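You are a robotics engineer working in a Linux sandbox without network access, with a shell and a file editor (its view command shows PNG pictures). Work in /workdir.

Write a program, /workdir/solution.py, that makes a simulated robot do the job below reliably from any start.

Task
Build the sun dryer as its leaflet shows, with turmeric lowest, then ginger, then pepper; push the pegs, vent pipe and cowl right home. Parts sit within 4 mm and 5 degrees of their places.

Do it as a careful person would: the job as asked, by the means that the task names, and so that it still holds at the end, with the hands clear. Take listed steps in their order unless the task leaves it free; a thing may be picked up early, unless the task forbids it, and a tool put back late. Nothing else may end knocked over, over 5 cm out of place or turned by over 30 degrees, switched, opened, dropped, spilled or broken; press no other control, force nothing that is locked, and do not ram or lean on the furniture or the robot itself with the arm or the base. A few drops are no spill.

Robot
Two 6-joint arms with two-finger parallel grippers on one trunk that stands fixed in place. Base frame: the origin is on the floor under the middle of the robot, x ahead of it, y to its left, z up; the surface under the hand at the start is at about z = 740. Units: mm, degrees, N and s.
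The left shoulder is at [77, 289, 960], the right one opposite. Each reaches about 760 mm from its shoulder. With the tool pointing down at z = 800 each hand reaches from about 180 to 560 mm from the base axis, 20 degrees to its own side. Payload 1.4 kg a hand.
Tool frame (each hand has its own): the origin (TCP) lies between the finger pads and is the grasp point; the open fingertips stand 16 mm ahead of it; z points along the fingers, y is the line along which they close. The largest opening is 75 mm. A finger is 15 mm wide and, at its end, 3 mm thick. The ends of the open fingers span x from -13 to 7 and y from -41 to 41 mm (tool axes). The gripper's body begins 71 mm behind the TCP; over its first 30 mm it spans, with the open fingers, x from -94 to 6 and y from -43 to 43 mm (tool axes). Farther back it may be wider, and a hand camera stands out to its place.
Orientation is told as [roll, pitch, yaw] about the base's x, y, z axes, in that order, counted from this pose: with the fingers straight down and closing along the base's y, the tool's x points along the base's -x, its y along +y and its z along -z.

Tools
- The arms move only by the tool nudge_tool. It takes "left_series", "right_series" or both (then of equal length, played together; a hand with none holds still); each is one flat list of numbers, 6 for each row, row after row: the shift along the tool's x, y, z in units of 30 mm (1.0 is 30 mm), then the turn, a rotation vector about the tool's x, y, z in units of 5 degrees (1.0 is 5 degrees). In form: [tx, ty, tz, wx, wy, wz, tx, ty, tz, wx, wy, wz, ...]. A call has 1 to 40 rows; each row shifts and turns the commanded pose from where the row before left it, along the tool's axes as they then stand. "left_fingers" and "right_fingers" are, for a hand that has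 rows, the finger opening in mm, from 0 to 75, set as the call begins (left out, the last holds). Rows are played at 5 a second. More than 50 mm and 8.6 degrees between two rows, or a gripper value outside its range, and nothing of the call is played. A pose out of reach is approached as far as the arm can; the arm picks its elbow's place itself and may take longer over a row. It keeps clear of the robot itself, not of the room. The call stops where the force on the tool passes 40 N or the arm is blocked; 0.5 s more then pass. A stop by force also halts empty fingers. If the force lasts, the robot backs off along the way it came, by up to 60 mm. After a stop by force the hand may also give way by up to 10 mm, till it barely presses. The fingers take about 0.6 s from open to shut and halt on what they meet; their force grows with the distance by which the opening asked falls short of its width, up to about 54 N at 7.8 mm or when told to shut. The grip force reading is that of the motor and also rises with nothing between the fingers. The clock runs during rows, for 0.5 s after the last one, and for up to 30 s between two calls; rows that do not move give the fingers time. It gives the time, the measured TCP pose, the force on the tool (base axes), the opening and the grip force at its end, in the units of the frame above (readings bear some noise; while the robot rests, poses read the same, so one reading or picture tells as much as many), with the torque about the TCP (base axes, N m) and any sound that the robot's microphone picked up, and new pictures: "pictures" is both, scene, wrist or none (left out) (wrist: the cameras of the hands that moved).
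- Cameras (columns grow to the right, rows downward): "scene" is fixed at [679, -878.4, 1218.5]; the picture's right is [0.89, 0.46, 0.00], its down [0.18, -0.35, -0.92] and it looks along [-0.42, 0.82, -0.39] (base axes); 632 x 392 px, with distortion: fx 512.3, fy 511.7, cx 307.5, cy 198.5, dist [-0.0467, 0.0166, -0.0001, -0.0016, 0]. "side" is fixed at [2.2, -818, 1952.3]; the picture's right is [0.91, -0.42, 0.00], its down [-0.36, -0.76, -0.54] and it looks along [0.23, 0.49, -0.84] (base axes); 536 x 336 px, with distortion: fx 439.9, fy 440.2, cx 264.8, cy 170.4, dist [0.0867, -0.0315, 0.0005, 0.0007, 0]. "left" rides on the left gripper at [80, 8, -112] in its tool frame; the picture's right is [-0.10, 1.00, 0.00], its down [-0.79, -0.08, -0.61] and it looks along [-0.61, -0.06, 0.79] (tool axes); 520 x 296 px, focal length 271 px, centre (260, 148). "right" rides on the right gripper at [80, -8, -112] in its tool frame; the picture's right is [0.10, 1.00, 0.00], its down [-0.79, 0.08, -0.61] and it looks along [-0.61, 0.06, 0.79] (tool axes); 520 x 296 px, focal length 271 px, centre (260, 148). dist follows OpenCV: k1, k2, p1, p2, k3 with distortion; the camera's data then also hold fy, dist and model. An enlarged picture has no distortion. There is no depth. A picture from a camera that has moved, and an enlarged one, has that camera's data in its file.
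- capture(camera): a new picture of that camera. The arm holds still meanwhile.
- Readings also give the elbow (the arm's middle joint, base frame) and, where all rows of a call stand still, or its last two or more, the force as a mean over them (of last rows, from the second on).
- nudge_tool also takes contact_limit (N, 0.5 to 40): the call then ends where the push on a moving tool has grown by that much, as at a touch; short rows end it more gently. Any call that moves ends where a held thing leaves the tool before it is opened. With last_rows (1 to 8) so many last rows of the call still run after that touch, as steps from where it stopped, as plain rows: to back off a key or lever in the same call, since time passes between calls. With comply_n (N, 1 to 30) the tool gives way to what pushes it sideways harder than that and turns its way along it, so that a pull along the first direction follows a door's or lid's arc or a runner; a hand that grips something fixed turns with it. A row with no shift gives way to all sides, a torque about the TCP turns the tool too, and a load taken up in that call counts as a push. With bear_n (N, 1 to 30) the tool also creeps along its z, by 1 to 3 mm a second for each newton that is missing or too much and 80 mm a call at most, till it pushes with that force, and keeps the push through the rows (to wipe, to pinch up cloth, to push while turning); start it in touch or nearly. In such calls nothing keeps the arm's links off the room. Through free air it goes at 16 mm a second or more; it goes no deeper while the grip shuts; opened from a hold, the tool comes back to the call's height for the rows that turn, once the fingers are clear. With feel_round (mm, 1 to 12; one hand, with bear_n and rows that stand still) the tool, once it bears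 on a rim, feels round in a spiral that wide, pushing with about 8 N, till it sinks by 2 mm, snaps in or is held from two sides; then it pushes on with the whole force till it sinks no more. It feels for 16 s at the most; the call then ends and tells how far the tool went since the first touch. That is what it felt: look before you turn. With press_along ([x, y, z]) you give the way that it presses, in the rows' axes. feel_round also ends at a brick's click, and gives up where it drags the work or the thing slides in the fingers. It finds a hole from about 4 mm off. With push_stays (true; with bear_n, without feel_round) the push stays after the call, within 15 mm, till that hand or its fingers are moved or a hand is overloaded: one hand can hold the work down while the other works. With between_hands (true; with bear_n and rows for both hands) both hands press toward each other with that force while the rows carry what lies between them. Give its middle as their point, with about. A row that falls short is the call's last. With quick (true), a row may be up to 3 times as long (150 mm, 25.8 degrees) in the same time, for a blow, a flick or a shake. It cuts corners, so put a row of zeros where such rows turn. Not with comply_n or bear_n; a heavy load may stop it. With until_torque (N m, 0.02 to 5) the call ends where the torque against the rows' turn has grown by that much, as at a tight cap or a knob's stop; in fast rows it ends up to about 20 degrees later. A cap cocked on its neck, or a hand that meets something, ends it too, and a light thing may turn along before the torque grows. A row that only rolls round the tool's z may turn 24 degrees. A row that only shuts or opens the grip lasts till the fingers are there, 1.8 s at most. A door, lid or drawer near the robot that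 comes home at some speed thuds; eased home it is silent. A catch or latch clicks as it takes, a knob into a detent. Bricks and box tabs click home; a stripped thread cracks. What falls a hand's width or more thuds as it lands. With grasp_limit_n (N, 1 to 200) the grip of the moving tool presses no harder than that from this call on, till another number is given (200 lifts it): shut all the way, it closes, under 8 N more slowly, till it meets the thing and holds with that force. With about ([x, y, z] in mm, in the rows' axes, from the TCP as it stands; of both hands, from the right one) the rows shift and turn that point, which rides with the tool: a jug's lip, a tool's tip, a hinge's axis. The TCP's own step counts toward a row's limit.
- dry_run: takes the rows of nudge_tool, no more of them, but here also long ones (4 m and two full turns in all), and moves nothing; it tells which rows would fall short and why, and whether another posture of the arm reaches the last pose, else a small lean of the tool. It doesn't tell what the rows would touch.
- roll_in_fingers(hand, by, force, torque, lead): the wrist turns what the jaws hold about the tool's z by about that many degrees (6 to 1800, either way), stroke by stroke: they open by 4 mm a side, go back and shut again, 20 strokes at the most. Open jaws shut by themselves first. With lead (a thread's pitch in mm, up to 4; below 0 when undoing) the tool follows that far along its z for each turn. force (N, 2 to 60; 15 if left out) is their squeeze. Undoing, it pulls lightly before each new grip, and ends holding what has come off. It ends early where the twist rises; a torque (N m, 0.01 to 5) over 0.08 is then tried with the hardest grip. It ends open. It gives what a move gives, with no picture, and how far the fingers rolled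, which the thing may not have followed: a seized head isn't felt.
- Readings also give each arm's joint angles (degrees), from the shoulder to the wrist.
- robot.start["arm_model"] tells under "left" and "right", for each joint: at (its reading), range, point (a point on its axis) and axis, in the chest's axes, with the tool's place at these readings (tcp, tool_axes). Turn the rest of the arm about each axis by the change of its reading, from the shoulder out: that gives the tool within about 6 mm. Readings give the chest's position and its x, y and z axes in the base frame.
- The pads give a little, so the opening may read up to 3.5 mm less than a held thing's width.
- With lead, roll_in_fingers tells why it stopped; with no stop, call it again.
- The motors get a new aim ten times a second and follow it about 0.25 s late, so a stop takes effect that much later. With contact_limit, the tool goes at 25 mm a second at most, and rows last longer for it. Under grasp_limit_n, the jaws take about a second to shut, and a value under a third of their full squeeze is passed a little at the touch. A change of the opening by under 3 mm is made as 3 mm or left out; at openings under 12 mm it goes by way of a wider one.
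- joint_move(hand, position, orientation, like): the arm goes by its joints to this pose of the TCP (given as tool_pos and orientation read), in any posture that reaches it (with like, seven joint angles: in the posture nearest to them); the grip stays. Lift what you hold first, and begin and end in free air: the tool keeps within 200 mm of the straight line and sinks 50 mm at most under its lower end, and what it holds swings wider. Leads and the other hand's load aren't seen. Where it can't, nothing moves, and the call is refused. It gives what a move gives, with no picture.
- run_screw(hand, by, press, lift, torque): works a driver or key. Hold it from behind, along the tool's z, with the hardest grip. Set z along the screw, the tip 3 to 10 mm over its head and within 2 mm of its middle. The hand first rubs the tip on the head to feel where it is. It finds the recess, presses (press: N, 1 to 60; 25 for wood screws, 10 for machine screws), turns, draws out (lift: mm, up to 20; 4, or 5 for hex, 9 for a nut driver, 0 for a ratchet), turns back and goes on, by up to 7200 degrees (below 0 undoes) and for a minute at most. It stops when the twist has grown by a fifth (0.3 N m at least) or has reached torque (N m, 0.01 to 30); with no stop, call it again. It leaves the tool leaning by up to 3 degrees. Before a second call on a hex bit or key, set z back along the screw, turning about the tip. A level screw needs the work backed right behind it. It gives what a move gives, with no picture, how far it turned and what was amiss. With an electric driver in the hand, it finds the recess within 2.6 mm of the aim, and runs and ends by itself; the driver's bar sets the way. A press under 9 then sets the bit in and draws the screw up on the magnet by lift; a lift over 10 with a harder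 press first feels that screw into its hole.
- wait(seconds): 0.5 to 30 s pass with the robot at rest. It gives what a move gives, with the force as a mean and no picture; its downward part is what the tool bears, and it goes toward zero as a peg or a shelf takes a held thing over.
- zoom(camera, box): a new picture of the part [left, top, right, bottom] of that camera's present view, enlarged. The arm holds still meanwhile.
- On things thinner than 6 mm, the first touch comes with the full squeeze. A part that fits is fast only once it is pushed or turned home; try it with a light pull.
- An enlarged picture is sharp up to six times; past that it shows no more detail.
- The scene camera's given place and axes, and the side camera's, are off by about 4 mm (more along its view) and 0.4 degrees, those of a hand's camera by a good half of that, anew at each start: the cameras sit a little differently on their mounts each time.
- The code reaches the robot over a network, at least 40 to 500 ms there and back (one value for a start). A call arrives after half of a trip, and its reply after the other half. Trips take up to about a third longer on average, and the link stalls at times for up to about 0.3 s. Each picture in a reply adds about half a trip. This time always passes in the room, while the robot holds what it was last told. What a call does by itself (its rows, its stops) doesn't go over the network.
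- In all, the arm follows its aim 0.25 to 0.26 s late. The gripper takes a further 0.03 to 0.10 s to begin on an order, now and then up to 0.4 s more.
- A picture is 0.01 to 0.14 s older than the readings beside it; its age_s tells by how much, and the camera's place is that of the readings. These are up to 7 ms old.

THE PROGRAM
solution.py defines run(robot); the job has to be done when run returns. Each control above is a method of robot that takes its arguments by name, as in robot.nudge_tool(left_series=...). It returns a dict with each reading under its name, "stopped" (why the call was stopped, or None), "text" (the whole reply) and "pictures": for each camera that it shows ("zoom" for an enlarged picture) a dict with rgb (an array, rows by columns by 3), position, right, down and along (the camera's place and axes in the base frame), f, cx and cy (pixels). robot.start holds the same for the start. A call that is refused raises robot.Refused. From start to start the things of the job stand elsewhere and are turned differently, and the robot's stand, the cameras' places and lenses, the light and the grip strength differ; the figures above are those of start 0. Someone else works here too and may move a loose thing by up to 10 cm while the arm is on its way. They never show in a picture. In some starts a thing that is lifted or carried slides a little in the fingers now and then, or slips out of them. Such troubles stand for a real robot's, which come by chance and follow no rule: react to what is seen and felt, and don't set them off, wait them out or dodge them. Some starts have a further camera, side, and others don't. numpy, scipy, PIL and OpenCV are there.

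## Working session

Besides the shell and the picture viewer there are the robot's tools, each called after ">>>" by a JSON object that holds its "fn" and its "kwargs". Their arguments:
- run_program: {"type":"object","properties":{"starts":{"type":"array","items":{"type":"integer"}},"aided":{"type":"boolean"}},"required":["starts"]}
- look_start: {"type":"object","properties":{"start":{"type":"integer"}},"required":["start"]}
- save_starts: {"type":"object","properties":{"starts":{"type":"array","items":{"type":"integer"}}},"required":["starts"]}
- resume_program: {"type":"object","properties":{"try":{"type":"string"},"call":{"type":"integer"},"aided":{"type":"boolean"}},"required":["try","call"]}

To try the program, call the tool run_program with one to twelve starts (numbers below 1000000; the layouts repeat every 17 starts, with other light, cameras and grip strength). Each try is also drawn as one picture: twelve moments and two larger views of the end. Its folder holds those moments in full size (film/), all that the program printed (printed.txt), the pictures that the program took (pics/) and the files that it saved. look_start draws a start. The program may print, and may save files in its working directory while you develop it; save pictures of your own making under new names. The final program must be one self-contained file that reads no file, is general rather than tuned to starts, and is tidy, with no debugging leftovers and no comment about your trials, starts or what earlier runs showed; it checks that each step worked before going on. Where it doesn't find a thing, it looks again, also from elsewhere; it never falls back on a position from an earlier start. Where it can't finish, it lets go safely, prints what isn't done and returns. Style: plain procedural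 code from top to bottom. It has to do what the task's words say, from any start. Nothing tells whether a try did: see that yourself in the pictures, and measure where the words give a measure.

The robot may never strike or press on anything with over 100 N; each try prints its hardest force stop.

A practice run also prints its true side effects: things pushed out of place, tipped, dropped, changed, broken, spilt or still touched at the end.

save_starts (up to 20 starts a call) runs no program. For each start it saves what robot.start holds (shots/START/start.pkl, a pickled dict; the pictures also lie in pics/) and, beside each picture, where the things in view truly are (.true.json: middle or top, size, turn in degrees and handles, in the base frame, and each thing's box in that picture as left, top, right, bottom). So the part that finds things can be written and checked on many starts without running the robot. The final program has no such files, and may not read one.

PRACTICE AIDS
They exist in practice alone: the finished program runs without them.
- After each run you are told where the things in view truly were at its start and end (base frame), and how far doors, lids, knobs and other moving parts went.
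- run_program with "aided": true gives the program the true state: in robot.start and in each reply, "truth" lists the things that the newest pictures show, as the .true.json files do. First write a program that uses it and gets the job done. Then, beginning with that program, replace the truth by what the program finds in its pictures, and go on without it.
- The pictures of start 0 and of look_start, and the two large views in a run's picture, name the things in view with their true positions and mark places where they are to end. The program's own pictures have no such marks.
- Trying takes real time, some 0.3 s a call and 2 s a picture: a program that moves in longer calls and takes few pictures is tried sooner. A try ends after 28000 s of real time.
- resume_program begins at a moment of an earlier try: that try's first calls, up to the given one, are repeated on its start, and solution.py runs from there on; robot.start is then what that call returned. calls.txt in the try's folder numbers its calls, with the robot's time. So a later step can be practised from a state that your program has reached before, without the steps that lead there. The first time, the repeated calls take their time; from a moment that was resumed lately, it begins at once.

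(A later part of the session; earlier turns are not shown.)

```bash
cd /workdir && cat src/80_skills.py
```

```text
# ---------------------------------------------------------------- handling

# What takes a part, where that isn't both sides, and how high above their own origins such parts take it.
ANCHORS = {'pipe': ('roof',), 'cowl': ('pipe',)}
MOUTH_HEIGHTS = {'side': 125, 'roof': 28, 'pipe': 54}
LET_GO_ABOVE = {'peg': 0.5, 'tray': 0.8}  # mm; other parts are pressed lightly onto their seats
FIRM = 200  # lifts the limit on the grip's force
PINCHED_SPAN = 36  # the widest that the fingers stand about a tenon and the head of a peg that is home


def path_to(hand, goal, gap):
    name, upright = W['held'][hand], None
    balls = gripper_balls(max(gap, W['state'][hand]['gap']))
    if name:
        T = relative(name, hand)[0]
        balls = np.vstack([balls, load_balls(name, T)])
        upright = T[:3, 2] if KIND[name] == 'tray' else None
    return find_path(hand, true_joints(hand), goal, balls, obstacles(hand, [name]), upright)


def go(hand, goal, gap=None):
    """Takes an arm to true joint angles by a clear way. The fingers go to gap first if they have room, else at the end."""
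    if gap is not None:
        sweep = np.vstack([gripper_balls(width) for width in np.linspace(W['state'][hand]['gap'], gap, 5)])
        if clearance(hand, true_joints(hand)[None], sweep, obstacles(hand), -20)[0] > 6:
            set_fingers(hand, gap)
            gap = None
    path = path_to(hand, goal, gap or 0)
    if path is None:
        raise Setback('no clear way was found')
    travel(hand, path)
    if gap is not None:
        set_fingers(hand, gap)


def go_near(hand, poses, gap=None):
    """Goes to the first of some tool poses that is within reach and has room, or else to the roomiest."""
    name, q = W['held'][hand], joints_for(hand, poses)
    balls = gripper_balls(gap or W['state'][hand]['gap'])
    if name:
        balls = np.vstack([balls, load_balls(name, relative(name, hand)[0])])
    room = np.minimum(clearance(hand, q, balls, obstacles(hand, [name])), 10) + 2 * np.minimum(joint_room(hand, q), 4)
    go(hand, q[room.argmax()], gap)


def park(hand):
    if np.abs(true_joints(hand) - PARK).max() > 10:
        go(hand, PARK)


def park_both():
    for hand in HANDS:
        park(hand)


def go_to_view(hand, points, leave_out, distances):
    """Takes a hand to where its camera sees many of the points. Tells whether it found such a place."""
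    view = find_view(hand, points, leave_out, distances)
    path = None if view is None else path_to(hand, view, 12)
    if path:
        travel(hand, path, 12)
    return bool(path)


def pass_through(hand, offsets, **options):
    """Moves the tool, without turning it, through offsets from where it is."""
    start = pose(hand)
    return all(glide(hand, shift(*offset) @ start, **options) for offset in offsets)


def misfit(name, T):
    """How far a thing is from a pose, in mm and degrees, going by the nearest of its like poses."""
    offsets = inv(T @ ALIKE[KIND[name]]) @ pose(name)
    middle, turns = model_of(name)['middle'], to_twist(offsets)[:, 3:] * (1, 1, model_of(name)['turns'] > 0)
    nearest = apart(np.eye(4), offsets)[1].argmin()
    return np.linalg.norm(apply(offsets[nearest], middle) - middle), np.degrees(np.linalg.norm(turns[nearest]))


def anchored(seat, anchors):
    """The pose of a seat in the dryer, going by where some of its parts really are."""
    real = np.array([apply(relative(other, 'base')[0], (0, 0, MOUTH_HEIGHTS[KIND[other]]))[0] for other in anchors])
    ideal = np.array([apply(W['seated'][other], (0, 0, MOUTH_HEIGHTS[KIND[other]]))[0] for other in anchors])
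    skew = np.degrees((real[0, 1] - real[-1, 1]) / (ideal[0, 0] - ideal[-1, 0])) if len(anchors) == 2 else 0.0
    return pose('base') @ shift(*(real - ideal).mean(0)) @ turn('z', skew) @ seat


def site_pose(name, site):
    """Where a thing has to go at a site."""
    if site['frame'] != 'base' or name in SIDES:
        return (pose(site['frame']) if site['frame'] else np.eye(4)) @ site['seat']
    if name in PEGS:
        return anchored(site['seat'], [min(SIDES, key=lambda side: apart(W['seated'][side], site['seat'])[0])])
    return anchored(site['seat'], ANCHORS.get(name, SIDES))


def in_tool_spread(name, T, mm, degrees):
    """Covariance, in a held thing's axes, from standard deviations in the tool's; T is its pose in the tool."""
    A = adjoint(inv(T))
    return without_spin(name, A @ spread(mm, degrees) @ A.T)


def lose(name):
    """Notes that a thing is no longer where it was known, and keeps the arms off that part of the bench."""
    (x0, y0, _), (x1, y1, top) = outline(name).min(0), outline(name).max(0)
    W['unseen'].append((x0 - 100, x1 + 100, y0 - 100, y1 + 100, 0, min(top, TABLE + 195), 0))
    W['things'] = [other for other in W['things'] if other != name]


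def check_place(name, pictures):
    """Makes sure that a thing still stands where it was seen."""
    before = pose(name)
    spreads = [level_spread(name, before, 0.3, 0.3), level_spread(name, before, 10, 7)]
    matches = study_together(pictures, name, spreads)
    log('  place', name, np.round(matches, 2), misfit(name, before))  # DEV
    if max(matches, default=1) > GOOD_MATCH and misfit(name, before)[0] < 8:
        return
    if max(matches, default=1) < GOOD_MATCH:
        for T in lookalikes(name, before)[::-1] if W['nodes'][name]['parent'] is None else ():
            put(name, None, T, level_spread(name, T, 4, 4))
            if max(study_together(pictures, name, spreads[:1]), default=0) > GOOD_MATCH:
                break
        else:
            lose(name)
    raise Setback(f'the {name} was not where it had been seen')


def check_grip(hand, pictures):
    """Measures how the held thing sits in the fingers; it can slide and turn between their pads."""
    name = W['held'][hand]
    T = relative(name, hand)[0]
    spreads = [in_tool_spread(name, T, (1.2, 0.15, 1.2), (0.5, 2, 0.5)), in_tool_spread(name, T, (8, 0.3, 8), (1.5, 12, 1.5))]
    matches = study_together(pictures, name, spreads)
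    log('  grip', name, np.round(matches, 2), 'slid', tw(relative(name, hand)[0] @ inv(W['nodes'][name]['pose'])))  # DEV
    if W['state'][hand]['gap'] < 1.5:
        raise Setback(f'the {name} slipped out of the fingers')
    return max(matches, default=0) > GOOD_MATCH


def look_at(cameras, points, names):
    """Enlarged pictures of some points, with the named things fitted to them."""
    pictures = [picture for picture in (snapshot(camera, points) for camera in cameras) if picture]
    for picture in pictures:
        study(picture, names)
    return pictures


def check_bench(hand, leave_out):
    """Makes sure, as far as the scene camera and a hand's camera show them, that the other things have not been moved."""
    matches = {name: [] for name in W['things'] if name != leave_out}
    for picture in (snapshot('scene'), snapshot(hand)):
        for name in matches:
            matches[name] += [fit['match'] for fit in study(picture, [name]) if fit['worth'] > 25]
    for name in matches:
        if name not in ('shelf', 'leaflet') and W['nodes'][name]['parent'] is None and max(matches[name], default=1) < FAIR_MATCH:
            log('  ODD', name, np.round(matches[name], 2))  # DEV
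            check_place(name, look_at([hand, 'scene'], outline(name), []))


def dryer(leave_out=None):
    return ['base'] + [name for name in W['seated'] if name != leave_out]


def take(name, plan):
    """Looks at a thing from close by, grips it, lifts it and checks the grip."""
    hand, grasp, opening, hover = plan['hand'], plan['poses'], plan['openings'], shift(*plan['source']['empty'][0])
    park(OTHER[hand])
    go_near(hand, np.array([shift(z=up) @ pose(name) @ grasp @ shift(z=-back)
                            for back, up in ((65, 0), (45, 25), (25, 45), (0, 60), (45, 0), (0, 42))]), opening)
    check_bench(hand, name)
    check_place(name, look_at([hand, 'scene'], outline(name), []))
    log_truth(name)  # DEV
    go(hand, joints_for(hand, hover @ pose(name) @ grasp))
    settle(hand, hover @ pose(name) @ grasp, 1.2)
    check_place(name, look_at([hand, 'scene'], outline(name), []))
    goal = pose(name) @ grasp
    settle(hand, hover @ goal, 1.2)
    if not glide(hand, goal, 5, contact_limit=14) and not glide(hand, goal, 4, contact_limit=10):
        raise Setback('the fingers met something')
    settle(hand, goal, 1.2, (0, 0, 0), 3)
    log('  before grip', tw(inv(pose(hand)) @ goal))  # DEV
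    set_fingers(hand, 0, grasp_limit_n=FIRM)
    if not -4.4 < W['state'][hand]['gap'] - plan['widths'] < 2:
        set_fingers(hand, opening)
        raise Setback(f'the fingers missed the {name}')
    in_hand = from_twist(to_twist(relative(name, hand)[0] @ grasp) * (1, 0, 1, 0, 1, 0)) @ inv(grasp)
    put(name, hand, in_hand, in_tool_spread(name, in_hand, (0.8, 0.3, 0.8), 0.8))
    W['held'][hand] = name
    W['seated'].pop(name, None)
    W['pushed'].discard(name)
    pass_through(hand, plan['source']['loaded'][::-1], pace=6)
    check_grip(hand, look_at([hand, 'scene'], outline(name), []))
    mm, degrees = apart(inv(in_hand), inv(relative(name, hand)[0]))
    if mm > 7 or degrees > 12:
        raise Setback(f'the {name} slid in the fingers')


def like_pose(hand, name, site):
    """The like pose in which the held thing goes to a site most easily with the grip as it is, or None."""
    grasp = dict(poses=inv(relative(name, hand)[0])[None], widths=np.array([W['grip']['widths']]),
                 openings=np.array([W['grip']['openings']]))
    costs = rate_grasps(hand, name, dict(site, pose=site_pose(name, site)), grasp, obstacles(hand, [name], False), -1.5)[:, 0]
    return ALIKE[KIND[name]][costs.argmin()] if np.isfinite(costs.min()) else None


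def look_at_work(hand, name, site, helper=False):
    """Measures a held part together with what is to take it; the other hand's camera can add a view."""
    points = np.vstack([outline(name), apply(site_pose(name, site) @ inv(pose(name)), outline(name))])
    fixed = {'base': dryer(), 'holder': ['holder'], None: []}[site['frame']]
    helper = helper and go_to_view(OTHER[hand], points, [name], (200, 380))
    pictures = look_at(['scene', hand] + [OTHER[hand]] * helper, points, [])
    if fixed:
        matches = study_together(pictures, fixed[0], [level_spread(fixed[0], pose(fixed[0]), mm, mm / 2) for mm in (0.2, 6)])
        for other in fixed[1:]:
            loosen(other, without_spin(other, spread(0.15, 0.15)))
        matches += [fit['match'] for picture in pictures for fit in study(picture, fixed[1:])]
        if max(matches, default=1) < FAIR_MATCH:
            lose(fixed[0])
            raise Setback(f'the {fixed[0]} was not where it had been seen')
    seen = check_grip(hand, pictures)
    log('  doubt', doubt(name, 'base'), 'helper', helper)  # DEV
    park(OTHER[hand])
    return seen


def tool_goal(hand, site, offset):
    """The tool's pose that holds its part at an offset from a site."""
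    name = W['held'][hand]
    return shift(*offset) @ site_pose(name, site) @ site['like'] @ inv(relative(name, hand)[0])


def slide(hand, T, way):
    """Takes the tool by feel through offsets from a pose. Tells whether it got to the last without being held up."""
    for last, offset in zip(way, way[1:]):
        goal, direction = shift(*offset) @ T, (offset - last) / np.linalg.norm(offset - last)
        for _ in range(2):
            glide(hand, goal, 4, contact_limit=16)
            lag = (goal - pose(hand))[:3, 3] @ direction
            log('  at', offset, 'lag', lag, tw(inv(goal) @ pose(hand)))  # DEV
            if lag < 2.6:
                break
        else:
            return False
    return True


def draw_out(hand, T, site):
    """Takes a part back out the way it came; T is the tool's pose at the way's end. Tells whether it came free."""
    relax(hand)
    here = (pose(hand) - T)[:3, 3]
    return slide(hand, T, [here] + [offset for offset in site['loaded'][::-1] if np.linalg.norm(offset) > np.linalg.norm(here) + 4])


def comes_to_rest(hand, name, site):
    """Brings a part that has passed its way in to rest. Tells whether it is then seen to be in its place."""
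    if KIND[name] not in LET_GO_ABOVE:
        glide(hand, tool_goal(hand, site, (0, 0, -1.5)), 2, contact_limit=12)
    look_at_work(hand, name, site)
    if name in TRAYS:
        settle(hand, tool_goal(hand, site, (0, 0, LET_GO_ABOVE['tray'])), 0.9)
    mm, degrees = misfit(name, site_pose(name, site))
    log('  held misfit', mm, degrees)  # DEV
    if name in PEGS:
        return mm < min(6, 22 - site.get('short', 0)) and degrees < 25
    return mm < (3.2 if site['frame'] else 6) and degrees < 6


def let_go(hand, name, site):
    """Takes the push off a thing that stands, opens the fingers, backs away and sees where it has come to rest."""
    relax(hand)
    T = pose(name)
    if name == 'pane':  # the inner finger has to rise past the top tray's rim before it opens wide
        set_fingers(hand, W['grip']['widths'] + 3.5)
        glide(hand, shift(z=4) @ pose(hand), 2)
    set_fingers(hand, W['grip']['openings'])
    W['held'][hand] = None
    if site['frame']:
        put(name, site['frame'], inv(pose(site['frame'])) @ T, without_spin(name, spread(0.8, 0.8)))
    else:
        T = shift(*T[:2, 3], site['seat'][2, 3]) @ inv(shift(*site['seat'][:3, 3])) @ site['seat'] @ site['like']
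        put(name, None, T, level_spread(name, T, 2.5, 2.5))
    if 'home' in site:
        W['seated'][name] = site['home']
    pass_through(hand, site['empty'])
    wide = without_spin(name, spread(5, 5)) if site['frame'] else level_spread(name, T, 10, 10)
    matches = study_together(look_at([hand, 'scene'], outline(name), dryer(name)), name, [wide * 0])
    if min(matches, default=0) < GOOD_MATCH:
        go_to_view(hand, outline(name), [name], (200, 380))
        matches = study_together(look_at([hand, 'scene'], outline(name), dryer(name)), name, [wide * 0, wide])
    log('  result', name, np.round(matches, 2), misfit(name, site_pose(name, site)))  # DEV
    log_truth(name)  # DEV
    if max(matches, default=1) < FAIR_MATCH:
        raise Setback(f'the {name} did not stay where it was put')


def choose_like(hand, name, site):
    site['like'] = like_pose(hand, name, site)
    if site['like'] is None:
        raise Setback(f'with this grip, the place for the {name} is out of reach')


def put_in(hand, name, site):
    """Carries the held thing to a site and puts it in; where it is held up, it is drawn back and measured anew."""
    look, mouth, *inside = site['loaded']
    steps = int(np.linalg.norm(inside[0] - mouth) / 4.5) + 2 if inside else 1
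    way = np.vstack([np.linspace(mouth, (inside + [mouth])[0], steps)] + inside[1:] + [(0, 0, LET_GO_ABOVE.get(KIND[name], 0))])
    inward = (way[1] - way[0]) / np.linalg.norm(way[1] - way[0])
    choose_like(hand, name, site)
    go_near(hand, np.array([tool_goal(hand, site, look + (0, 0, rise)) for rise in (25, 12, 0)]))
    look_at_work(hand, name, site)
    for tried in range(4):
        choose_like(hand, name, site)
        go(hand, joints_for(hand, tool_goal(hand, site, look)))
        settle(hand, tool_goal(hand, site, look), 1.2)
        if site['frame'] != 'base':
            check_bench(hand, name)
        seen = look_at_work(hand, name, site, tried > 0)
        if site['frame'] and not tried and (not seen or doubt(name, site['frame']) > 0.8):
            look_at_work(hand, name, site, True)
        log_truth(name)  # DEV
        checkpoint('hover ' + name)  # DEV
        end = tool_goal(hand, site, np.cross(inward, RNG.normal(0, 0.5 * max(tried - 1, 0), 3)))
        settle(hand, shift(*look) @ end, 1.5)
        settle(hand, shift(*mouth) @ end, 0.7, inward)
        snaps = W['snaps']
        try:
            rests = slide(hand, end, way) and comes_to_rest(hand, name, site)
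        except Setback:
            draw_out(hand, end, site)
            raise
        if rests and name in ('pipe', 'cowl') and 'home' in site:
            push_home(hand, name, snaps)
        if rests or not draw_out(hand, end, site):
            return let_go(hand, name, site)
    raise Setback(f'the {name} would not go in')


def push_home(hand, name, snaps):
    """Presses the held pipe or cowl down until it snaps in; snaps is the count from before it was set on."""
    for _ in range(2):
        if W['snaps'] == snaps:
            relax(hand)
            press_down(hand, pose(name)[:3, 3])
    if W['snaps'] > snaps:
        W['pushed'].add(name)


def shortfall(name):
    """How far a peg stands out of its tenon beyond its head's length, going by the side or by the roof that holds the side."""
    seat = W['seated'][name]
    return min(-(inv(T) @ pose(name))[0, 3] for T in (site_pose(name, seat_site(name, seat)), anchored(seat, ['roof'])))


def pinch_home(name):
    """Squeezes a peg that has been started home between two fingers, so that the push doesn't shift the dryer."""
    site, (poses, costs), choices = seat_site(name, W['seated'][name]), pinch_poses(20000), []
    short = shortfall(name)
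    behind, opening = shift(-max(short - 13, 0)), min(48 + 2 * max(short, 0), 75)
    for hand in HANDS:
        boxes, rooms, gaps = obstacles(hand, [name], False), [], []
        for offset, gap in ((shift(z=30) @ behind, opening), (behind, opening), (np.eye(4), 46)):
            q = joints_for(hand, site_pose(name, site) @ offset @ poses)
            rooms.append(joint_room(hand, q))
            gaps.append(clearance(hand, q, gripper_balls(gap), boxes))
        room, gap = np.min(rooms, 0), np.min(gaps, 0)
        choices += [dict(hand=hand, poses=poses[k], costs=costs[k] + 15 / room[k] + 2 / gap[k])
                    for k in np.flatnonzero((room > 1.5) & (gap > 0.5))]
    plan = cheapest(choices)
    hand = plan['hand']
    log('  pinch', hand, short, plan['costs'], len(choices), tw(plan['poses']))  # DEV

    def goal(offset):
        return site_pose(name, site) @ offset @ plan['poses']

    park(OTHER[hand])
    go(hand, joints_for(hand, goal(shift(z=30) @ behind)), opening)
    settle(hand, goal(shift(z=18) @ behind), 1.5)
    look_at([hand, 'scene'], np.vstack([outline(name), apply(site_pose(name, site), box(-30, 40, -35, 35, -20, 20))]), dryer())
    settle(hand, goal(shift(z=18) @ behind), 1.0)
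    if not glide(hand, goal(behind), 4, contact_limit=14) and not glide(hand, goal(behind), 3, contact_limit=10):
        raise Setback('the fingers met something')
    settle(hand, goal(np.eye(4)), 0.8, (0, 0, 0), 4)
    checkpoint('pinch ' + name)  # DEV
    for force in (FIRM, FIRM):
        set_fingers(hand, 0, grasp_limit_n=force)
    span = W['state'][hand]['gap']
    for force in (15, 4):  # let go at once, a peg springs back
        set_fingers(hand, 0, grasp_limit_n=force)
    for force in (4, FIRM):
        set_fingers(hand, 52, grasp_limit_n=force)
    pass_through(hand, RISE)
    put(name, 'base', inv(pose('base')) @ site_pose(name, site), spread((1.5, 0.4, 0.4), 1.5))
    pictures = look_at([hand, 'scene'], outline(name), dryer(name))
    matches = study_together(pictures, name, [np.zeros((6, 6)), np.diag([short ** 2, 0, 0, 0, 0, 0])])
    log('  pinched', span, np.round(matches, 2), tw(inv(site_pose(name, site)) @ pose(name)))  # DEV
    log_truth(name)  # DEV
    if max(matches, default=1) < FAIR_MATCH:
        raise Setback(f'the {name} is not in its hole')
    if span < PINCHED_SPAN and shortfall(name) < (2 if short > 4 else 2.8):
        W['pushed'].add(name)


def inspect_peg(name):
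    """Looks at a peg anew from close by. One that stands out again is no longer done."""
    points = apply(pose(name), box(-40, 40, -25, 25, -10, 20))
    hand = HANDS[int(points[:, 1].mean() < 0)]
    park(OTHER[hand])
    cameras = [hand] * go_to_view(hand, np.vstack([outline(name), points]), [name], (170, 280)) + ['scene']
    pictures = look_at(cameras, points, dryer(name))
    matches = study_together(pictures, name, [spread((1, 0.2, 0.2), 0.5), spread((8, 0.5, 0.5), 1)])
    log('  inspected', name, np.round(matches, 2), shortfall(name))  # DEV
    log_truth(name)  # DEV
    if max(matches, default=1) < FAIR_MATCH or shortfall(name) > 2.8:
        W['pushed'].discard(name)
        W['done'].discard(name)
```

```bash
cd /workdir && grep -n -E "travel\(|gap=|, gap\)|set_fingers\(" src/*.py | grep -v "^src/80" | cut -c1-170; sed -n 62,175p src/70_motion.py; cat src/65_sites.py
```

```text
src/30_filter.py:84:        set_state(hand, dict(read=read, q=q, play=turret_play(old, q), gap=reply[hand + '_finger_gap'],
src/45_looking.py:80:        W['state'][hand] = dict(q=q[k] - errors, play=0.0, gap=state['gap'])
src/70_motion.py:29:def nudge(hand, steps, gap=None, **options):
src/70_motion.py:44:def follow(hand, q, gap=None, **options):
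src/70_motion.py:67:def travel(hand, path, gap=None):
src/70_motion.py:73:        if not follow(hand, start + (goal - start) * eased(count), gap):
src/70_motion.py:80:def glide(hand, T, pace=8.0, gap=None, **options):
src/70_motion.py:107:def set_fingers(hand, gap, **options):
src/90_job.py:21:                travel(hand, path, 12)
src/90_job.py:131:    return set_fingers(hand, W['grip']['openings'])

def eased(count):
    return (1 - np.cos(np.linspace(0, np.pi, count + 1)[1:, None])) / 2


def travel(hand, path, gap=None):
    for goal in path[1:]:
        start = true_joints(hand)
        tool = tool_at(hand, np.linspace(start, goal, 21))
        mm, degrees = apart(tool[:-1], tool[1:])
        count = int(max(20 * mm.max() / 22, 20 * degrees.max() / 4.6, min(mm.sum() / 6, 10))) + 3
        if not follow(hand, start + (goal - start) * eased(count), gap):
            raise mishap(hand, 'the arm was stopped on its way')
        log('  leg', hand, apart(W['aim'][hand], W['state'][hand]['read'])[0], W['state'][hand]['q'])  # DEV
        relax(hand)
        W['aim'][hand] = W['state'][hand]['read']


def glide(hand, T, pace=8.0, gap=None, **options):
    """Takes the tool straight to a pose, by pace mm a row. Tells whether that was in reach and met no stop."""
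    slack = from_twist(W['x'][W['nodes'][hand]['at']])
    mm, degrees = apart(pose(hand), T)
    q = joints_for(hand, between(pose(hand), T, int(max(mm / pace, 2 * degrees / pace)) + 1) @ inv(slack))
    return joint_room(hand, q).min() > -3 and follow(hand, q, gap, **options)


def miss(hand, T, points, free=(0, 0, 0)):
    """How far points that ride with the tool are from where the pose T puts them, save along a free direction."""
    errors = apply(T @ inv(pose(hand)), points) - points
    return np.linalg.norm(errors - 0.7 * np.outer(errors @ free, free), axis=1).max()


def settle(hand, T, tolerance, free=(0, 0, 1), tries=5):
    """Goes to a pose in free air and corrects what the soft joints leave."""
    name, misses = W['held'][hand], [np.inf]
    for k in range(tries):
        misses.append(miss(hand, T, outline(name) if name else apply(pose(hand), [(0, 0, 10), (0, 0, -30), (20, 0, 0)]), free))
        log('  miss', misses[-1])  # DEV
        if misses[-1] < tolerance * (1 + k ** 2 / 12):
            break
        if (min(misses[-2:]) > 4.5 and misses[-1] > 0.75 * misses[-2]) or not glide(hand, T, 6):
            raise mishap(hand, 'something held the arm up')
    W['aim'][hand] = W['state'][hand]['read']


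def set_fingers(hand, gap, **options):
    nudge(hand, [np.eye(4)] * 3, gap, **options)


def relax(hand):
    """Takes the arm's aim back to where the tool is, so that it no longer presses."""
    mm, degrees = apart(W['aim'][hand], W['state'][hand]['read'])
    if mm > 3:
        log('  lead', tw(inv(W['state'][hand]['read']) @ W['aim'][hand]))  # DEV
        poses = np.concatenate([[W['aim'][hand]], between(W['aim'][hand], W['state'][hand]['read'], int(mm / 10 + degrees / 4) + 2)])
        nudge(hand, inv(poses[:-1]) @ poses[1:])


def press_down(hand, point):
    """Pushes straight down at a point, harder by steps, until something snaps. Tells whether it did.

    Each joint's aim leads by its share of the torque, so that the soft wrist pushes without tilting the tool."""
    points, axes = joint_axes(hand, link_frames(hand, true_joints(hand), pose('mount ' + hand)))
    lead = np.degrees((axes * np.cross((point - points) / 1000, (0, 0, -1))).sum(1) / STIFFNESS)
    start, snaps, force = W['state'][hand]['q'], W['snaps'], 0

    def ramp(forces):
        poses = link_frames(hand, start + np.outer(forces, lead), nominal_mount(hand))[5]
        return nudge(hand, inv(poses[:-1]) @ poses[1:])

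    while force < HARDEST_PUSH and W['snaps'] == snaps:
        force += 4
        if not ramp(force - np.array([4, 2, 0, 0, 0])):
            return W['snaps'] > snaps
    ramp(np.linspace(force, 0, force // 3 + 2))
    return W['snaps'] > snaps
# ---------------------------------------------------------------- where things are taken and set

# The parts' places on the base, in the leaflet's order. The base is alike both ways round.
SEATS = {'side 1': shift(-80, 0, 20), 'side 2': turn('z', 180) @ shift(-80, 0, 20), 'back': shift(0, 58, 20),
         'turmeric': shift(z=50), 'ginger': shift(z=82), 'pepper': shift(z=114), 'pane': shift(0, -58, 20),
         'roof': shift(z=145), 'peg 1': shift(-88, 0, 164), 'peg 2': turn('z', 180) @ shift(-88, 0, 164),
         'pipe': shift(z=159), 'cowl': shift(z=203.2)}
STEPS = tuple(SEATS)
SIDES, PANELS, PEGS = ('side 1', 'side 2'), ('back', 'pane'), ('peg 1', 'peg 2')
PUSH_FITS = PEGS + ('pipe', 'cowl')
# A part's way in, as offsets from its seat: where it is looked at, just before the mouth, just inside it, and on.
INTO_SLOT = [(0, 0, 30), (0, 0, 24), (0, 0, 11)]
INTO_GROOVES = [(0, 0, 135), (0, 0, 129), (0, 0, 115), (0, 0, 80), (0, 0, 40)]
WAYS_IN = {'side': INTO_SLOT, 'back': INTO_GROOVES, 'pane': INTO_GROOVES,
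           'tray': [(0, -132, 3), (0, -124, 3), (0, -106, 3), (0, -92, 3), (0, -45, 3), (0, 0, 3)],
           'roof': [(0, 0, 45), (0, 0, 39), (0, 0, 24)], 'peg': [(-36, 0, 16), (-33, 0, 0.5), (-21, 0, 0.5)],
           'pipe': [(0, 0, 24), (0, 0, 18), (0, 0, 5)], 'cowl': [(0, 0, 20), (0, 0, 14), (0, 0, 3)]}
WAYS_OUT = {'tray': [(0, 0, 18), (0, -35, 18), (0, -70, 18)]}  # the empty hand's
RISE = [(0, 0, 18), (0, 0, 42)]


def bench_site(name, T):
    """A place on the bench, with the offsets that a hand passes with and without the thing; they avoid the shelf's edge."""
    nearest = min(apply(T, model_of(name)['corners'])[:, 0].min(), T[0, 3] - 23)
    out = np.clip(pose('shelf')[0, 3] + 22 - nearest, 0, 45)
    return dict(frame=None, seat=T, pose=T, loaded=np.array([(out, 0, 44), (0, 0, 16)]),
                empty=np.add(RISE, [(0, 0, 0), (out, 0, 0)]), cost=0)


def holder_site(name):
    seat = IN_HOLDER[name]
    return dict(bench_site(name, pose('holder') @ seat), frame='holder', seat=seat, loaded=np.array(INTO_SLOT, float))


def seat_site(name, home, short=0):
    """A place in the dryer. A peg is let go some way short of its home, where the fingers are clear of the tenon."""
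    T = pose('base') @ home @ shift(-short)
    return dict(frame='base', seat=home @ shift(-short), home=home, pose=T, short=short, cost=short / 4,
                loaded=np.add(WAYS_IN[KIND[name]], (short, 0, 0)) @ T[:3, :3].T,
                empty=np.array(WAYS_OUT.get(KIND[name], RISE)) @ T[:3, :3].T)


def site_of(name):
    """The site where a thing stands now."""
    if name in W['seated']:
        return dict(seat_site(name, W['seated'][name]), pose=pose(name))
    if W['nodes'][name]['parent'] == 'holder':
        return dict(holder_site(name), pose=pose(name))
    return bench_site(name, pose(name))


def is_taken(name, seat):
    return any(other != name and apart(seat, taken)[0] < 0.5 for other, taken in W['seated'].items())


def slots_for(name):
    """The sites in the dryer and in the holder where a part may be standing."""
    homes = [SEATS[panel] for panel in PANELS] if name in PANELS else [W['homes'][name]]
    shorts = range(0, 25, 6) if name in PEGS else (0,)
    sites = [seat_site(name, home, short) for home in homes if not is_taken(name, home) for short in shorts]
    return sites + ([holder_site(name)] if name in IN_HOLDER else [])


def target_sites(name, home):
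    return [seat_site(name, home, short) for short in ((8, 14, 19) if name in PEGS else (0,))]


def stopover_sites(name, count):
    """Free places where a part can be set down to be taken anew."""
    if name in PANELS:
        return [holder_site(name)] + [seat_site(name, SEATS[panel]) for panel in PANELS if not is_taken(name, SEATS[panel])]
    T = (shift(RNG.uniform(200, 580, count), RNG.uniform(-480, 480, count), TABLE) @ turn('z', RNG.uniform(0, 360, count))
         @ REST_POSES[KIND[name]][0])
    balls = load_balls(name, np.eye(4))
    centres = apply(T, balls[:, :3])
    on_bench = (centres[..., :2] @ W['bench'][:, :2].T + W['bench'][:, 2]).max((1, 2)) < -15
    boxes = [(np.eye(4), np.array(limits, float), 0.0) for limits in W['unseen']]
    boxes += [b for other in W['things'] if other != name for b in thing_boxes(other, pose(other))]
    gaps = np.where(on_bench, gaps_to(centres, balls[:, 3], boxes), 0)
    return [dict(bench_site(name, place), cost=(40 - gap) / 2) for place, gap in zip(T, gaps) if gap > 14]


def reach_at(hand, name, site, poses):
    """Joint angles along a site's ways for each like pose of the thing and each grasp, and the room they leave."""
    offsets = np.vstack([np.zeros(3), site['empty'], site['loaded']])
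    q = joints_for(hand, shift(*offsets.T)[:, None, None] @ (site['pose'] @ ALIKE[KIND[name]][:, None] @ poses))
    return q, joint_room(hand, q).min(0)


def rate_grasps(hand, name, site, grasps, boxes, least=0.8):
    """Cost, by like pose and grasp, of handling a thing at a site; infinite where it can't be done."""
    q, room = reach_at(hand, name, site, grasps['poses'])
    gaps = np.where(room > least + 0.7, 40.0, -99.0)
    for k, (width, opening) in itertools.product(range(len(q)), set(zip(grasps['widths'], grasps['openings']))):
        empty, alive = k <= len(site['empty']), (gaps > least) & (grasps['widths'] == width)
        gaps[alive] = np.minimum(gaps[alive], clearance(hand, q[k][alive], gripper_balls(opening if empty else width),
                                                        boxes + (thing_boxes(name, site['pose']) if empty else [])))
    rolled_over = ALIKE[KIND[name]][:, 2, 2, None] < 0.5
    costs = 50 / (np.maximum(room, 0) + 2) + 12 / (np.maximum(gaps - least, 0) + 1) + 40 * rolled_over + site['cost']
    return np.where(gaps > least, costs, np.inf)


def usable_grasps(hand, name, site, grasps, boxes):
    """Those grasps that serve at a site, the best first, with its cost added and turned to the best like pose."""
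    grasps = subset(grasps, reach_at(hand, name, site, grasps['poses'])[1].max(0) > 1.5)
    costs = rate_grasps(hand, name, site, grasps, boxes)
    grasps = dict(grasps, costs=grasps['costs'] + costs.min(0), poses=ALIKE[KIND[name]][costs.argmin(0)] @ grasps['poses'])
    return subset(grasps, np.argsort(grasps['costs'])[:np.isfinite(grasps['costs']).sum()])


def transfers(hand, name, grasps, source, boxes, target):
    """Plans for taking a thing at the source with some of the grasps, which all serve at the target."""
    grasps = usable_grasps(hand, name, source, grasps, boxes)
    return [dict(subset(grasps, k), hand=hand, source=source, target=target) for k in range(min(4, len(grasps['costs'])))]


def best_reach(hand, name, grasps, places):
    """For each of many poses of a thing, the most joint room that one of the grasps leaves above it."""
    poses = (ALIKE[KIND[name]][:, None] @ grasps['poses'][:40]).reshape(-1, 4, 4)
    poses = RNG.permutation(poses[(places[0] @ poses)[:, 2, 2] < -0.3])[:40]
    return joint_room(hand, joints_for(hand, shift(z=25) @ places[:, None] @ poses)).max(1, initial=-99)


def relays(name, source, boxes, endings, later):
    """Plans for bringing a thing to a stopover from which, among the later boxes, an ending (hand, grasps, target) can be had."""
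    starts = {hand: usable_grasps(hand, name, source, GRASPS[KIND[name]], boxes[hand]) for hand in HANDS}
    stops = [stop for stop in stopover_sites(name, 4000)[:400] if apart(stop['pose'], source['pose'])[0] > 5]
    if not stops or not endings:
        return []
    places = np.array([stop['pose'] for stop in stops])
    reach = np.minimum(np.max([best_reach(hand, name, starts[hand], places) for hand in HANDS], 0),
                       np.max([best_reach(hand, name, grasps, places) for hand, grasps, _ in endings], 0))
    plans = []
    for k in np.argsort([stop['cost'] for stop in stops] - np.minimum(reach, 20))[:60]:
        firsts = [plan for hand in HANDS for plan in transfers(
            hand, name, usable_grasps(hand, name, stops[k], subset(starts[hand], slice(150)), boxes[hand]),
            source, boxes[hand], stops[k])]
        onward = [plan['costs'] for hand, grasps, target in (endings if firsts else [])
                  for plan in transfers(hand, name, subset(grasps, slice(150)), stops[k], later[hand], target)]
        plans += [dict(plan, costs=plan['costs'] + min(onward)) for plan in (firsts if onward else [])]
        if len(plans) > 24:
            break
    return plans


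def endings_at(name, targets, boxes):
    endings = [(hand, usable_grasps(hand, name, target, GRASPS[KIND[name]], boxes[hand]), target)
               for hand in HANDS for target in targets]
    return [ending for ending in endings if len(ending[1]['costs'])]


def direct_plans(name, source, endings, boxes):
    return [plan for hand, grasps, target in endings for plan in transfers(hand, name, grasps, source, boxes[hand], target)]


def cheapest(plans):
    """The best of some plans; after setbacks, chance has a growing share in the choice."""
    if not plans:
        raise Setback('no grasp was found that serves both where it lies and where it goes')
    return min(plans, key=lambda plan: plan['costs'] * RNG.uniform(1, 1 + 0.1 * W['setbacks']))


def boxes_for(name):
    return {hand: obstacles(hand, [name], False) for hand in HANDS}


def choose_plan(name):
    """The hand and grasp with which to take a part: straight to its seat if that can be done, else to a stopover."""
    source, boxes = site_of(name), boxes_for(name)
    endings = endings_at(name, target_sites(name, W['homes'][name]), boxes)
    return cheapest(direct_plans(name, source, endings, boxes) or relays(name, source, boxes, endings, boxes))


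def rehearse(degrees):
    """Goes through the steps in thought, with the dryer turned on its base and the farther side set first.

    Gives for each step the part's home, what will be in the way, the endings and the cost."""
    kept, steps = {key: W[key].copy() for key in ('x', 'P', 'nodes', 'seated')}, {}
    homes = {name: turn('z', degrees) @ seat for name, seat in SEATS.items()}
    homes.update(zip(SIDES, sorted([SEATS[side] for side in SIDES], key=lambda seat: -(pose('base') @ seat)[0, 3])))
    for name, home in homes.items():
        boxes = boxes_for(name)
        endings = endings_at(name, target_sites(name, home), boxes)
        detour = (1000 if name == 'pane' else 60) + min([grasps['costs'][0] for _, grasps, _ in endings], default=5000)
        cost = min([plan['costs'] for plan in direct_plans(name, site_of(name), endings, boxes)], default=detour)
        steps[name] = dict(home=home, boxes=boxes, endings=endings, cost=cost)
        W['seated'][name] = home
        put(name, 'base', home, np.eye(6))
    W.update(kept)
    return steps


def plan_steps():
    """Chooses which way the dryer is to face and which peg goes where."""
    rehearsals, steps = [rehearse(0), rehearse(180)], {}
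    for names in (PEGS, [name for name in STEPS if name not in PEGS]):
        best = np.argmin([sum(rehearsal[name]['cost'] for name in names) for rehearsal in rehearsals])
        steps.update({name: rehearsals[best][name] for name in names})
    return steps


def finger_depth(poses, x, y, z):
    """How far the deepest of some points on a plane lies inside a finger's outline, for each tool pose."""
    points = apply(inv(poses), np.array(list(itertools.product([x], np.linspace(*y, 7), np.linspace(*z, 7)))))
    across, along = points[..., 0], points[..., 2]
    return np.minimum(np.minimum(16 - along, 7 - across), 0.8 * (across + 5) + 0.6 * (16 - along)).max(1)


def pinch_poses(count):
    """Tool poses in a peg's seat with one finger behind its head and the other on the tenon, beside its tip; and their costs."""
    lean, tilt, yaw, y, z = RNG.uniform((-75, -14, -20, -10, -4), (75, 14, 20, 10, 10), (count, 5)).T
    poses = (shift(-1, y, z) @ turn('z', yaw) @ turn('y', tilt) @ turn('x', lean) @ turn('z', RNG.choice((-90, 90), count))
             @ DOWN @ shift(z=-16))
    above_roof = apply(poses, box(-5, 7, -24, 24, 16, 16))[..., 2].min(1) + 7
    margins = np.min([finger_depth(poses, -18, (-7, 7), (-7, 7)) - 2, finger_depth(poses, 16, (-18, 18), (-7, 11.5)) - 2, above_roof]
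                     + [-finger_depth(poses, x, (-3.5, 3.5), (-3.5, 3.5)) for x in (16, 26)], 0)
    keep = margins > 1.5
    return poses[keep], (np.hypot(tilt, yaw) / 6 + np.abs(lean) / 60 + 10 / np.clip(margins, 1, 3))[keep]
```

```bash
cd /workdir && cat src/90_job.py
```

```text
# ---------------------------------------------------------------- the job

SURVEY = np.array([[-10, -5, 85, 78, 105, -100], [15, -5, 90, 75, 115, -90], [40, -10, 95, 70, 120, -100],
                   [60, 20, 75, 60, 110, -100], [45, 35, 55, 70, 110, -100], [25, 5, 85, 75, 90, 0],
                   [35, 10, 80, 70, 75, 90]], float)  # joint angles that hold a hand's camera high over the bench
OVER_BENCH, OVER_BACK = (0, 900, -900, 900, 0, TABLE + 175, 0), (580, 900, -900, 900, 0, TABLE + 275, 0)
BY_SIZE = ('base', 'holder', 'roof') + SIDES + PANELS + TRAYS + ('leaflet', 'pipe', 'cowl') + PEGS
MOST_SETBACKS, MOST_TRIES = 14, 10
TROUBLES = (Setback, ValueError, LookupError, ArithmeticError, cv2.error)  # a fit or plan that breaks down is a setback too


def survey_pictures(scatter):
    """Pictures of the whole bench from high above; scatter (degrees) gives other viewpoints."""
    park_both()
    pictures = [snapshot('scene')]
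    for hand in HANDS:
        poses = SURVEY + RNG.uniform(-scatter, scatter, SURVEY.shape) * (1.5, 0.7, 0.7, 0.7, 1, 2)
        for q in poses[clearance(hand, poses, gripper_balls(12), obstacles(hand)) > 25]:
            path = path_to(hand, q, 12)
            if path:
                travel(hand, path, 12)
                pictures.append(snapshot(hand))
        park(hand)
    return pictures


def close_pictures(name):
    """Pictures from several sides of the place where a thing was last known."""
    x, y, _ = outline(name).mean(0)
    hand, pictures = HANDS[int(y < 0)], []
    for _ in range(4):
        if go_to_view(hand, box(x - 80, x + 80, y - 80, y + 80, TABLE + 20, TABLE + 120), [], (280, 450)):
            pictures.append(snapshot(hand))
            study(pictures[-1], W['things'])
    park(hand)
    return pictures


def find_rack(pictures):
    """Finds the holder with the four boards that stand in it at the start."""
    if find('rack', pictures):
        W['nodes']['holder'] = W['nodes'].pop('rack')
        W['things'][-1:] = ['holder', *IN_HOLDER]
        for name, T in IN_HOLDER.items():
            put(name, 'holder', T, spread((0.5, 0.5, 0.2), 0.3) + level_spread(name, T, 1.0, 0.3))


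def still_there(pictures, name):
    """Whether pictures show a thing where it was, or show too little of that place to tell."""
    now = dict(state=dict(W['state']))
    loosen(name, level_spread(name, pose(name), *((0.7, 0.5) if name in W['seated'] else (2, 1.5))))
    shown = by_sight(pictures, name)[0][:4]
    match = study_stored(shown, name)
    log('   still', name, len(shown), match)  # DEV
    revisit(now)
    return len(shown) < 2 or match > (POOR_MATCH if name in W['done'] else FAIR_MATCH)


def seek_again(name, pictures):
    """Searches for a part that was lost. One that was built in and lies nowhere else is only hidden in the dryer."""
    slots = [site for site in slots_for(name) if apart(site['pose'], pose(name))[0] < 200]
    pictures = close_pictures(name) + pictures
    note_seek(name, pictures)  # DEV
    found = find(name, pictures, [site['pose'] for site in slots])
    slots = [site for site in slots if found and np.less(misfit(name, site['pose']), (5, 15 if name in PEGS else 6)).all()]
    if not found and name in W['done']:
        W['things'].append(name)
        return
    W['seated'].pop(name, None)
    for site in slots[:1]:
        put(name, site['frame'], inv(pose(site['frame'])) @ pose(name), without_spin(name, spread(0.8, 0.8)))
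        if 'home' in site:
            W['seated'][name] = site['home']
    if name not in W['seated']:
        W['done'].discard(name)
        W['pushed'].discard(name)


def seek(name, pictures):
    if name in W['homes']:
        seek_again(name, pictures)
    elif name == 'holder' and name not in W['nodes']:
        find_rack(pictures)
    elif name not in IN_HOLDER or 'holder' in W['nodes']:
        find(name, pictures)


def survey(needed):
    """Looks over the bench, checks what is known and finds what isn't. It looks again from elsewhere for what is needed."""
    pictures = []
    for scatter in (6 * bool(W['setbacks']), 12, 20):
        new = survey_pictures(scatter)
        pictures = new + pictures[:16]
        for name in BY_SIZE:
            if name in W['things'] and not still_there(new, name):
                lose(name)
            if name not in W['things']:
                seek(name, pictures)
        name_trays(new)
        if all(name in W['things'] for name in needed):
            still_there(new, 'shelf')
            note_bench(pictures)
            W['unseen'] += [OVER_BACK] * ('leaflet' not in W['things'])
            note_survey(pictures)  # DEV
            return
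    raise Setback('not found: ' + ', '.join(name for name in needed if name not in W['things']))


def set_aside(hand, name):
    """Puts a held part back where it came from or, failing that, on a free place."""
    tried = []
    for _ in range(4):
        sites = [W['grip']['source']] + sorted(stopover_sites(name, 4000), key=lambda site: site['cost'])[:300]
        site = next((site for site in sites if all(apart(site['pose'], T)[0] > 30 for T in tried)
                     and (site['frame'] or 'shelf') in W['things'] and like_pose(hand, name, site) is not None), None)
        if site is None:
            break
        tried.append(site['pose'])
        try:
            return put_in(hand, name, site)
        except Setback as problem:
            log('  SETBACK aside', problem)  # DEV
            print(f'Setting the {name} aside: {problem}')
            if not W['held'][hand] or W['state'][hand]['gap'] < 1.5:
                return None
    for _ in range(12):
        lower = shift(z=-min(25, outline(name)[:, 2].min() - TABLE + 3)) @ pose(hand)
        if not joint_room(hand, joints_for(hand, lower)) > 0 or not glide(hand, lower, 4, contact_limit=8):
            break
    relax(hand)
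    return set_fingers(hand, W['grip']['openings'])


def free_hands():
    """Leaves both hands empty and clear of the work, whatever state a step was left in."""
    for hand in HANDS:
        name = W['held'][hand]
        if name and W['state'][hand]['gap'] > 1.5:
            set_aside(hand, name)
        if W['held'][hand]:
            put(name, None, pose(name), np.eye(6))
            W['held'][hand] = None
            lose(name)
        if pose(hand)[2, 3] < TABLE + 260:
            relax(hand)
            balls, boxes = gripper_balls(W['state'][hand]['gap']), obstacles(hand)
            poses = np.array([shift(z=up) @ pose(hand) @ shift(z=-back) for up, back in ((40, 0), (25, 20), (0, 40), (20, 0))])
            gaps = np.minimum(clearance(hand, joints_for(hand, poses), balls, boxes), 12)
            if gaps.max() > -99:
                glide(hand, poses[gaps.argmax()], 6, contact_limit=20)


def move(name, plan):
    log('PLAN', name, plan['hand'], plan['costs'], plan['target']['frame'], tw(plan['poses']))  # DEV
    checkpoint(name)  # DEV
    W['grip'] = plan
    take(name, plan)
    put_in(plan['hand'], name, plan['target'])


def prepare():
    """Plans the steps. Small parts to which the growing dryer would bar the way are first moved to handier places."""
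    steps = plan_steps()
    W['homes'] = {name: step['home'] for name, step in steps.items()}
    log('front', heading(W['homes']['back']), {name: round(step['cost']) for name, step in steps.items()})  # DEV
    for name in PUSH_FITS:
        endings, later = steps[name]['endings'], steps[name]['boxes']
        if all(plan['costs'] > 40 for plan in direct_plans(name, site_of(name), endings, later)):
            plans = relays(name, site_of(name), boxes_for(name), endings, later)
            if plans:
                move(name, cheapest(plans))
    W['planned'] = True


def is_home(name):
    if name not in W['seated'] or (name in PUSH_FITS and name not in W['pushed']):
        return False
    mm, degrees = misfit(name, pose('base') @ W['homes'][name])
    log('  home?', name, mm, degrees)  # DEV
    return mm < (2.8 if name in TRAYS else 3.3) and (degrees < 4.2 or name in PEGS)


def advance(name):
    """Does the next thing that brings a part toward its home."""
    W['tries'][name] += 1
    if is_home(name):
        W['done'].add(name)
        for peg in PEGS if name in (PEGS[-1], STEPS[-1]) else ():
            inspect_peg(peg)
    elif name in PEGS and name in W['seated'] and misfit(name, pose('base') @ W['seated'][name])[0] < 24:
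        pinch_home(name)
    else:
        move(name, choose_plan(name))


def steps_left():
    """The parts still to be worked on. One that is in the dryer but can't be got to sit better doesn't hold up the rest."""
    return [name for name in STEPS if name not in W['done'] and (W['tries'][name] < MOST_TRIES or name not in W['seated'])]


def build():
    """Works through the steps. After a setback it frees the hands, looks over the bench and, if it hasn't begun, plans anew."""
    while steps_left():
        name = steps_left()[0]
        if W['tries'][name] >= MOST_TRIES:
            raise Setback(f'the {name} did not come to sit in its place')
        try:
            if W['upset'] or name not in W['things']:
                free_hands()
                survey(('base', name) if W['seated'] else ('base',) + STEPS)
                W.update(upset=False, planned=bool(W['seated']))
            elif not W['planned']:
                prepare()
            else:
                advance(name)
        except TROUBLES as problem:
            log('SETBACK', name, problem, '' if isinstance(problem, Setback) else 'CRASH ' + _tb.format_exc())  # DEV
            print(f'Working on the {name}: {problem}')
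            W.update(upset=True, setbacks=W['setbacks'] + 1)
            if W['setbacks'] > MOST_SETBACKS:
                raise


def run(robot):
    W['robot'] = robot
    W['robot'] = dev_start(robot)  # DEV
    start_filter(robot.start)
    W.update(things=['shelf'], unseen=[OVER_BENCH, OVER_BACK], homes={}, seated={}, pushed=set(), done=set(),
             tries=dict.fromkeys(STEPS, 0), snaps=0, setbacks=0, upset=True, planned=False)
    for stint in (build, free_hands, park_both):
        try:
            stint()
        except TROUBLES as problem:
            log('SETBACK last', problem, '' if isinstance(problem, Setback) else 'CRASH ' + _tb.format_exc())  # DEV
            print('Stopped:', problem)
    left_over = [name for name in STEPS if name not in W['done']]
    print('Not done: ' + ', '.join(left_over) if left_over else 'The dryer is built.')
    dev_end()  # DEV
```

```bash
cd /workdir && grep -n "HARDEST_PUSH =" src/*.py; python3 - <<'EOF'
L=[l.split() for l in open('/workdir/runs/057_start403/calls.txt') if l.strip()]
t=[float(l[1]) for l in L]
s=''
for i in range(700,len(L)):
    s+=f"{L[i][0]}{L[i][3][0]}{t[i]-t[i-1]:.1f} "
print(s)
EOF
grep -n -E "glide\(.*gap|follow\(" src/*.py | cut -c1-150
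```

```text
src/70_motion.py:6:HARDEST_PUSH = 32
701z0.2 702n1.6 703n0.9 704n1.0 705n1.1 706n0.8 707n1.5 708z0.1 709z0.3 710n1.6 711n1.3 712n1.2 713z0.2 714z0.2 715n2.0 716n5.6 717n1.1 718z0.1 719z0.3 720n1.0 721n1.8 722n1.0 723n0.8 724n0.9 725n6.0 726n1.3 727n1.2 728n1.3 729n1.5 730n1.2 731n1.3 732n1.2 733z0.2 734z0.2 735n3.7 736z0.1 737z0.2 738n3.6 739z0.2 740z0.2 741n6.9 742n1.5 743n7.0 744n1.1 745c0.1 746c0.3 747z0.4 748z0.2 749n3.1 750n1.1 751n1.0 752n0.9 753z0.2 754z0.2 755n1.0 756n0.8 757n1.6 758n1.4 759n1.3 760n1.6 761z0.2 762z0.2 763n6.7 764n1.3 765n3.3 766n2.2 767z0.2 768z0.2 769n1.6 770n1.1 771n0.8 772z0.2 773z0.2 774n1.2 775n0.9 776n1.2 777n1.1 778n1.0 779n1.1 780n1.1 781z0.1 782z0.2 783n1.6 784n1.5 785n1.4 786n1.5 787n1.4 788n1.5 789n2.1 790n1.2 791n1.3 792n1.2 793z0.2 794z0.2 795n1.9 796n3.5 797n1.0 798n3.5 799n1.0 800c0.2 801c0.2 802z0.4 803z0.2 804n3.1 805n1.0 806n1.1 807n0.8 808n1.1 809z0.1 810z0.2 811n1.9 812n0.8 813n1.5 814n1.3 815n1.6 816z0.2 817z0.2 818n5.6 819n1.1 820z0.1 821z0.3 822n2.3 823n0.9 824z0.1 825z0.3 826n1.2 827n0.8 828n1.0 829n0.9 830n1.0 831n0.9 832n0.9 833n1.0 834n1.2 835z0.1 836z0.2 837n1.5 838n1.4 839n1.5 840n1.4 841n1.5 842n1.4 843n1.5 844n2.4 845n1.5 846n1.3 847n1.2 848z0.2 849z0.2 850n9.0 851n0.8 852n5.0 853n1.1 854z0.1 855z0.2 856n6.9 857n2.5 858z0.1 859z0.2 860n2.6 861n4.9 
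src/70_motion.py:44:def follow(hand, q, gap=None, **options):
src/70_motion.py:73:        if not follow(hand, start + (goal - start) * eased(count), gap):
src/70_motion.py:80:def glide(hand, T, pace=8.0, gap=None, **options):
src/70_motion.py:85:    return joint_room(hand, q).min() > -3 and follow(hand, q, gap, **options)
src/90_job.py:150:                glide(hand, poses[gaps.argmax()], 6, contact_limit=20)
```

>>> {"fn": "resume_program", "kwargs": {"try": "057_start403", "call": 844, "aided": true}}

```text
start 403: the program ran to its end; ended at 1149 s after 2 calls; force stops 1, the hardest at 40 N; side effects: sd cowl is still touched; picture: runs/061_start403/film.png
truly, at the start (base frame, mm): slate dryer base middle [421.0, -115.0, 760.0], turned -19.0 degrees; dryer side middle [521.0, -330.0, 832.0], turned -63.0 degrees; dryer side middle [543.0, -375.0, 832.0], turned 117.0 degrees; black back panel middle [573.0, -433.0, 814.0], turned 27.0 degrees; turmeric tray middle [201.0, 42.0, 749.0], turned -100.0 degrees; ginger tray middle [396.0, 99.0, 749.0], turned -83.0 degrees; pepper tray middle [225.0, 275.0, 749.0], turned 131.0 degrees; framed front pane middle [595.0, -477.0, 814.0], turned 27.0 degrees; glazed dryer roof middle [305.0, -396.0, 754.0], turned -103.0 degrees; roof peg middle [226.0, -73.0, 747.0], turned 132.0 degrees; roof peg middle [206.0, -151.0, 747.0], turned -110.0 degrees; black vent pipe middle [512.0, 140.0, 754.0], turned 126.0 degrees; vent cowl middle [574.0, 249.0, 754.0], turned 100.0 degrees; sun dryer leaflet middle [686.0, -18.0, 873.0], turned -87.0 degrees; panel holder middle [557.0, -401.0, 756.0], turned -63.0 degrees
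truly, at the end (base frame, mm): slate dryer base middle [421.0, -115.0, 760.0], turned -19.0 degrees; dryer side middle [493.0, -139.0, 840.0], turned 161.0 degrees; dryer side middle [351.0, -91.0, 840.0], turned -19.0 degrees; black back panel middle [402.0, -170.0, 822.0], turned -19.0 degrees; turmeric tray middle [422.0, -115.0, 799.0], turned -19.0 degrees; ginger tray middle [421.0, -114.0, 831.0], turned -19.0 degrees; pepper tray middle [421.0, -116.0, 863.0], turned 161.0 degrees; framed front pane middle [440.0, -60.0, 822.0], turned -19.0 degrees; glazed dryer roof middle [421.0, -115.0, 899.0], turned -19.0 degrees; roof peg middle [500.0, -142.0, 904.0], turned 161.0 degrees; roof peg middle [342.0, -88.0, 904.0], turned -18.0 degrees; black vent pipe middle [421.0, -115.0, 926.0], turned 86.0 degrees; vent cowl middle [421.0, -115.0, 958.0], turned 51.0 degrees; sun dryer leaflet middle [686.0, -18.0, 873.0], turned -87.0 degrees; panel holder middle [557.0, -401.0, 756.0], turned -63.0 degrees
time_s: 1148.6
left_tool_pos: [427.2, -104.7, 957.4]
left_orientation: [0.4, -41.7, -50.4]
left_ft_force: [-4.1, 4.0, -3.2]
left_ft_torque: [-0.1, -0.1, 0.04]
left_finger_gap: 46.3
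left_finger_force: 60.1
left_joint angles: [47.5, 34.1, 0.0, 72.6, 31.7, 88.5, -2.1]
left_elbow: [173.0, 175.8, 1179.2]
right_tool_pos: [290.0, -456.1, 1113.7]
right_orientation: [2.8, -30.4, -38.6]
right_ft_force: [-0.9, 0.6, -1.0]
right_ft_torque: [-0.01, 0.02, 0.03]
right_finger_gap: 11.9
right_finger_force: 0.0
right_joint angles: [-35.2, -10.1, 0.0, 84.6, 75.0, 88.9, 2.9]
right_elbow: [39.2, -285.1, 1220.2]
left joints allow a turn about the tool's z of: [110.0, -120.0]
chest position: [0.1, -0.0, 959.9]
chest axes: [[1.0, 0.0, 0.0], [0.0, 1.0, 0.0], [0.0, 0.0, 1.0]]
stops so far: 1, the hardest at 40 N
```

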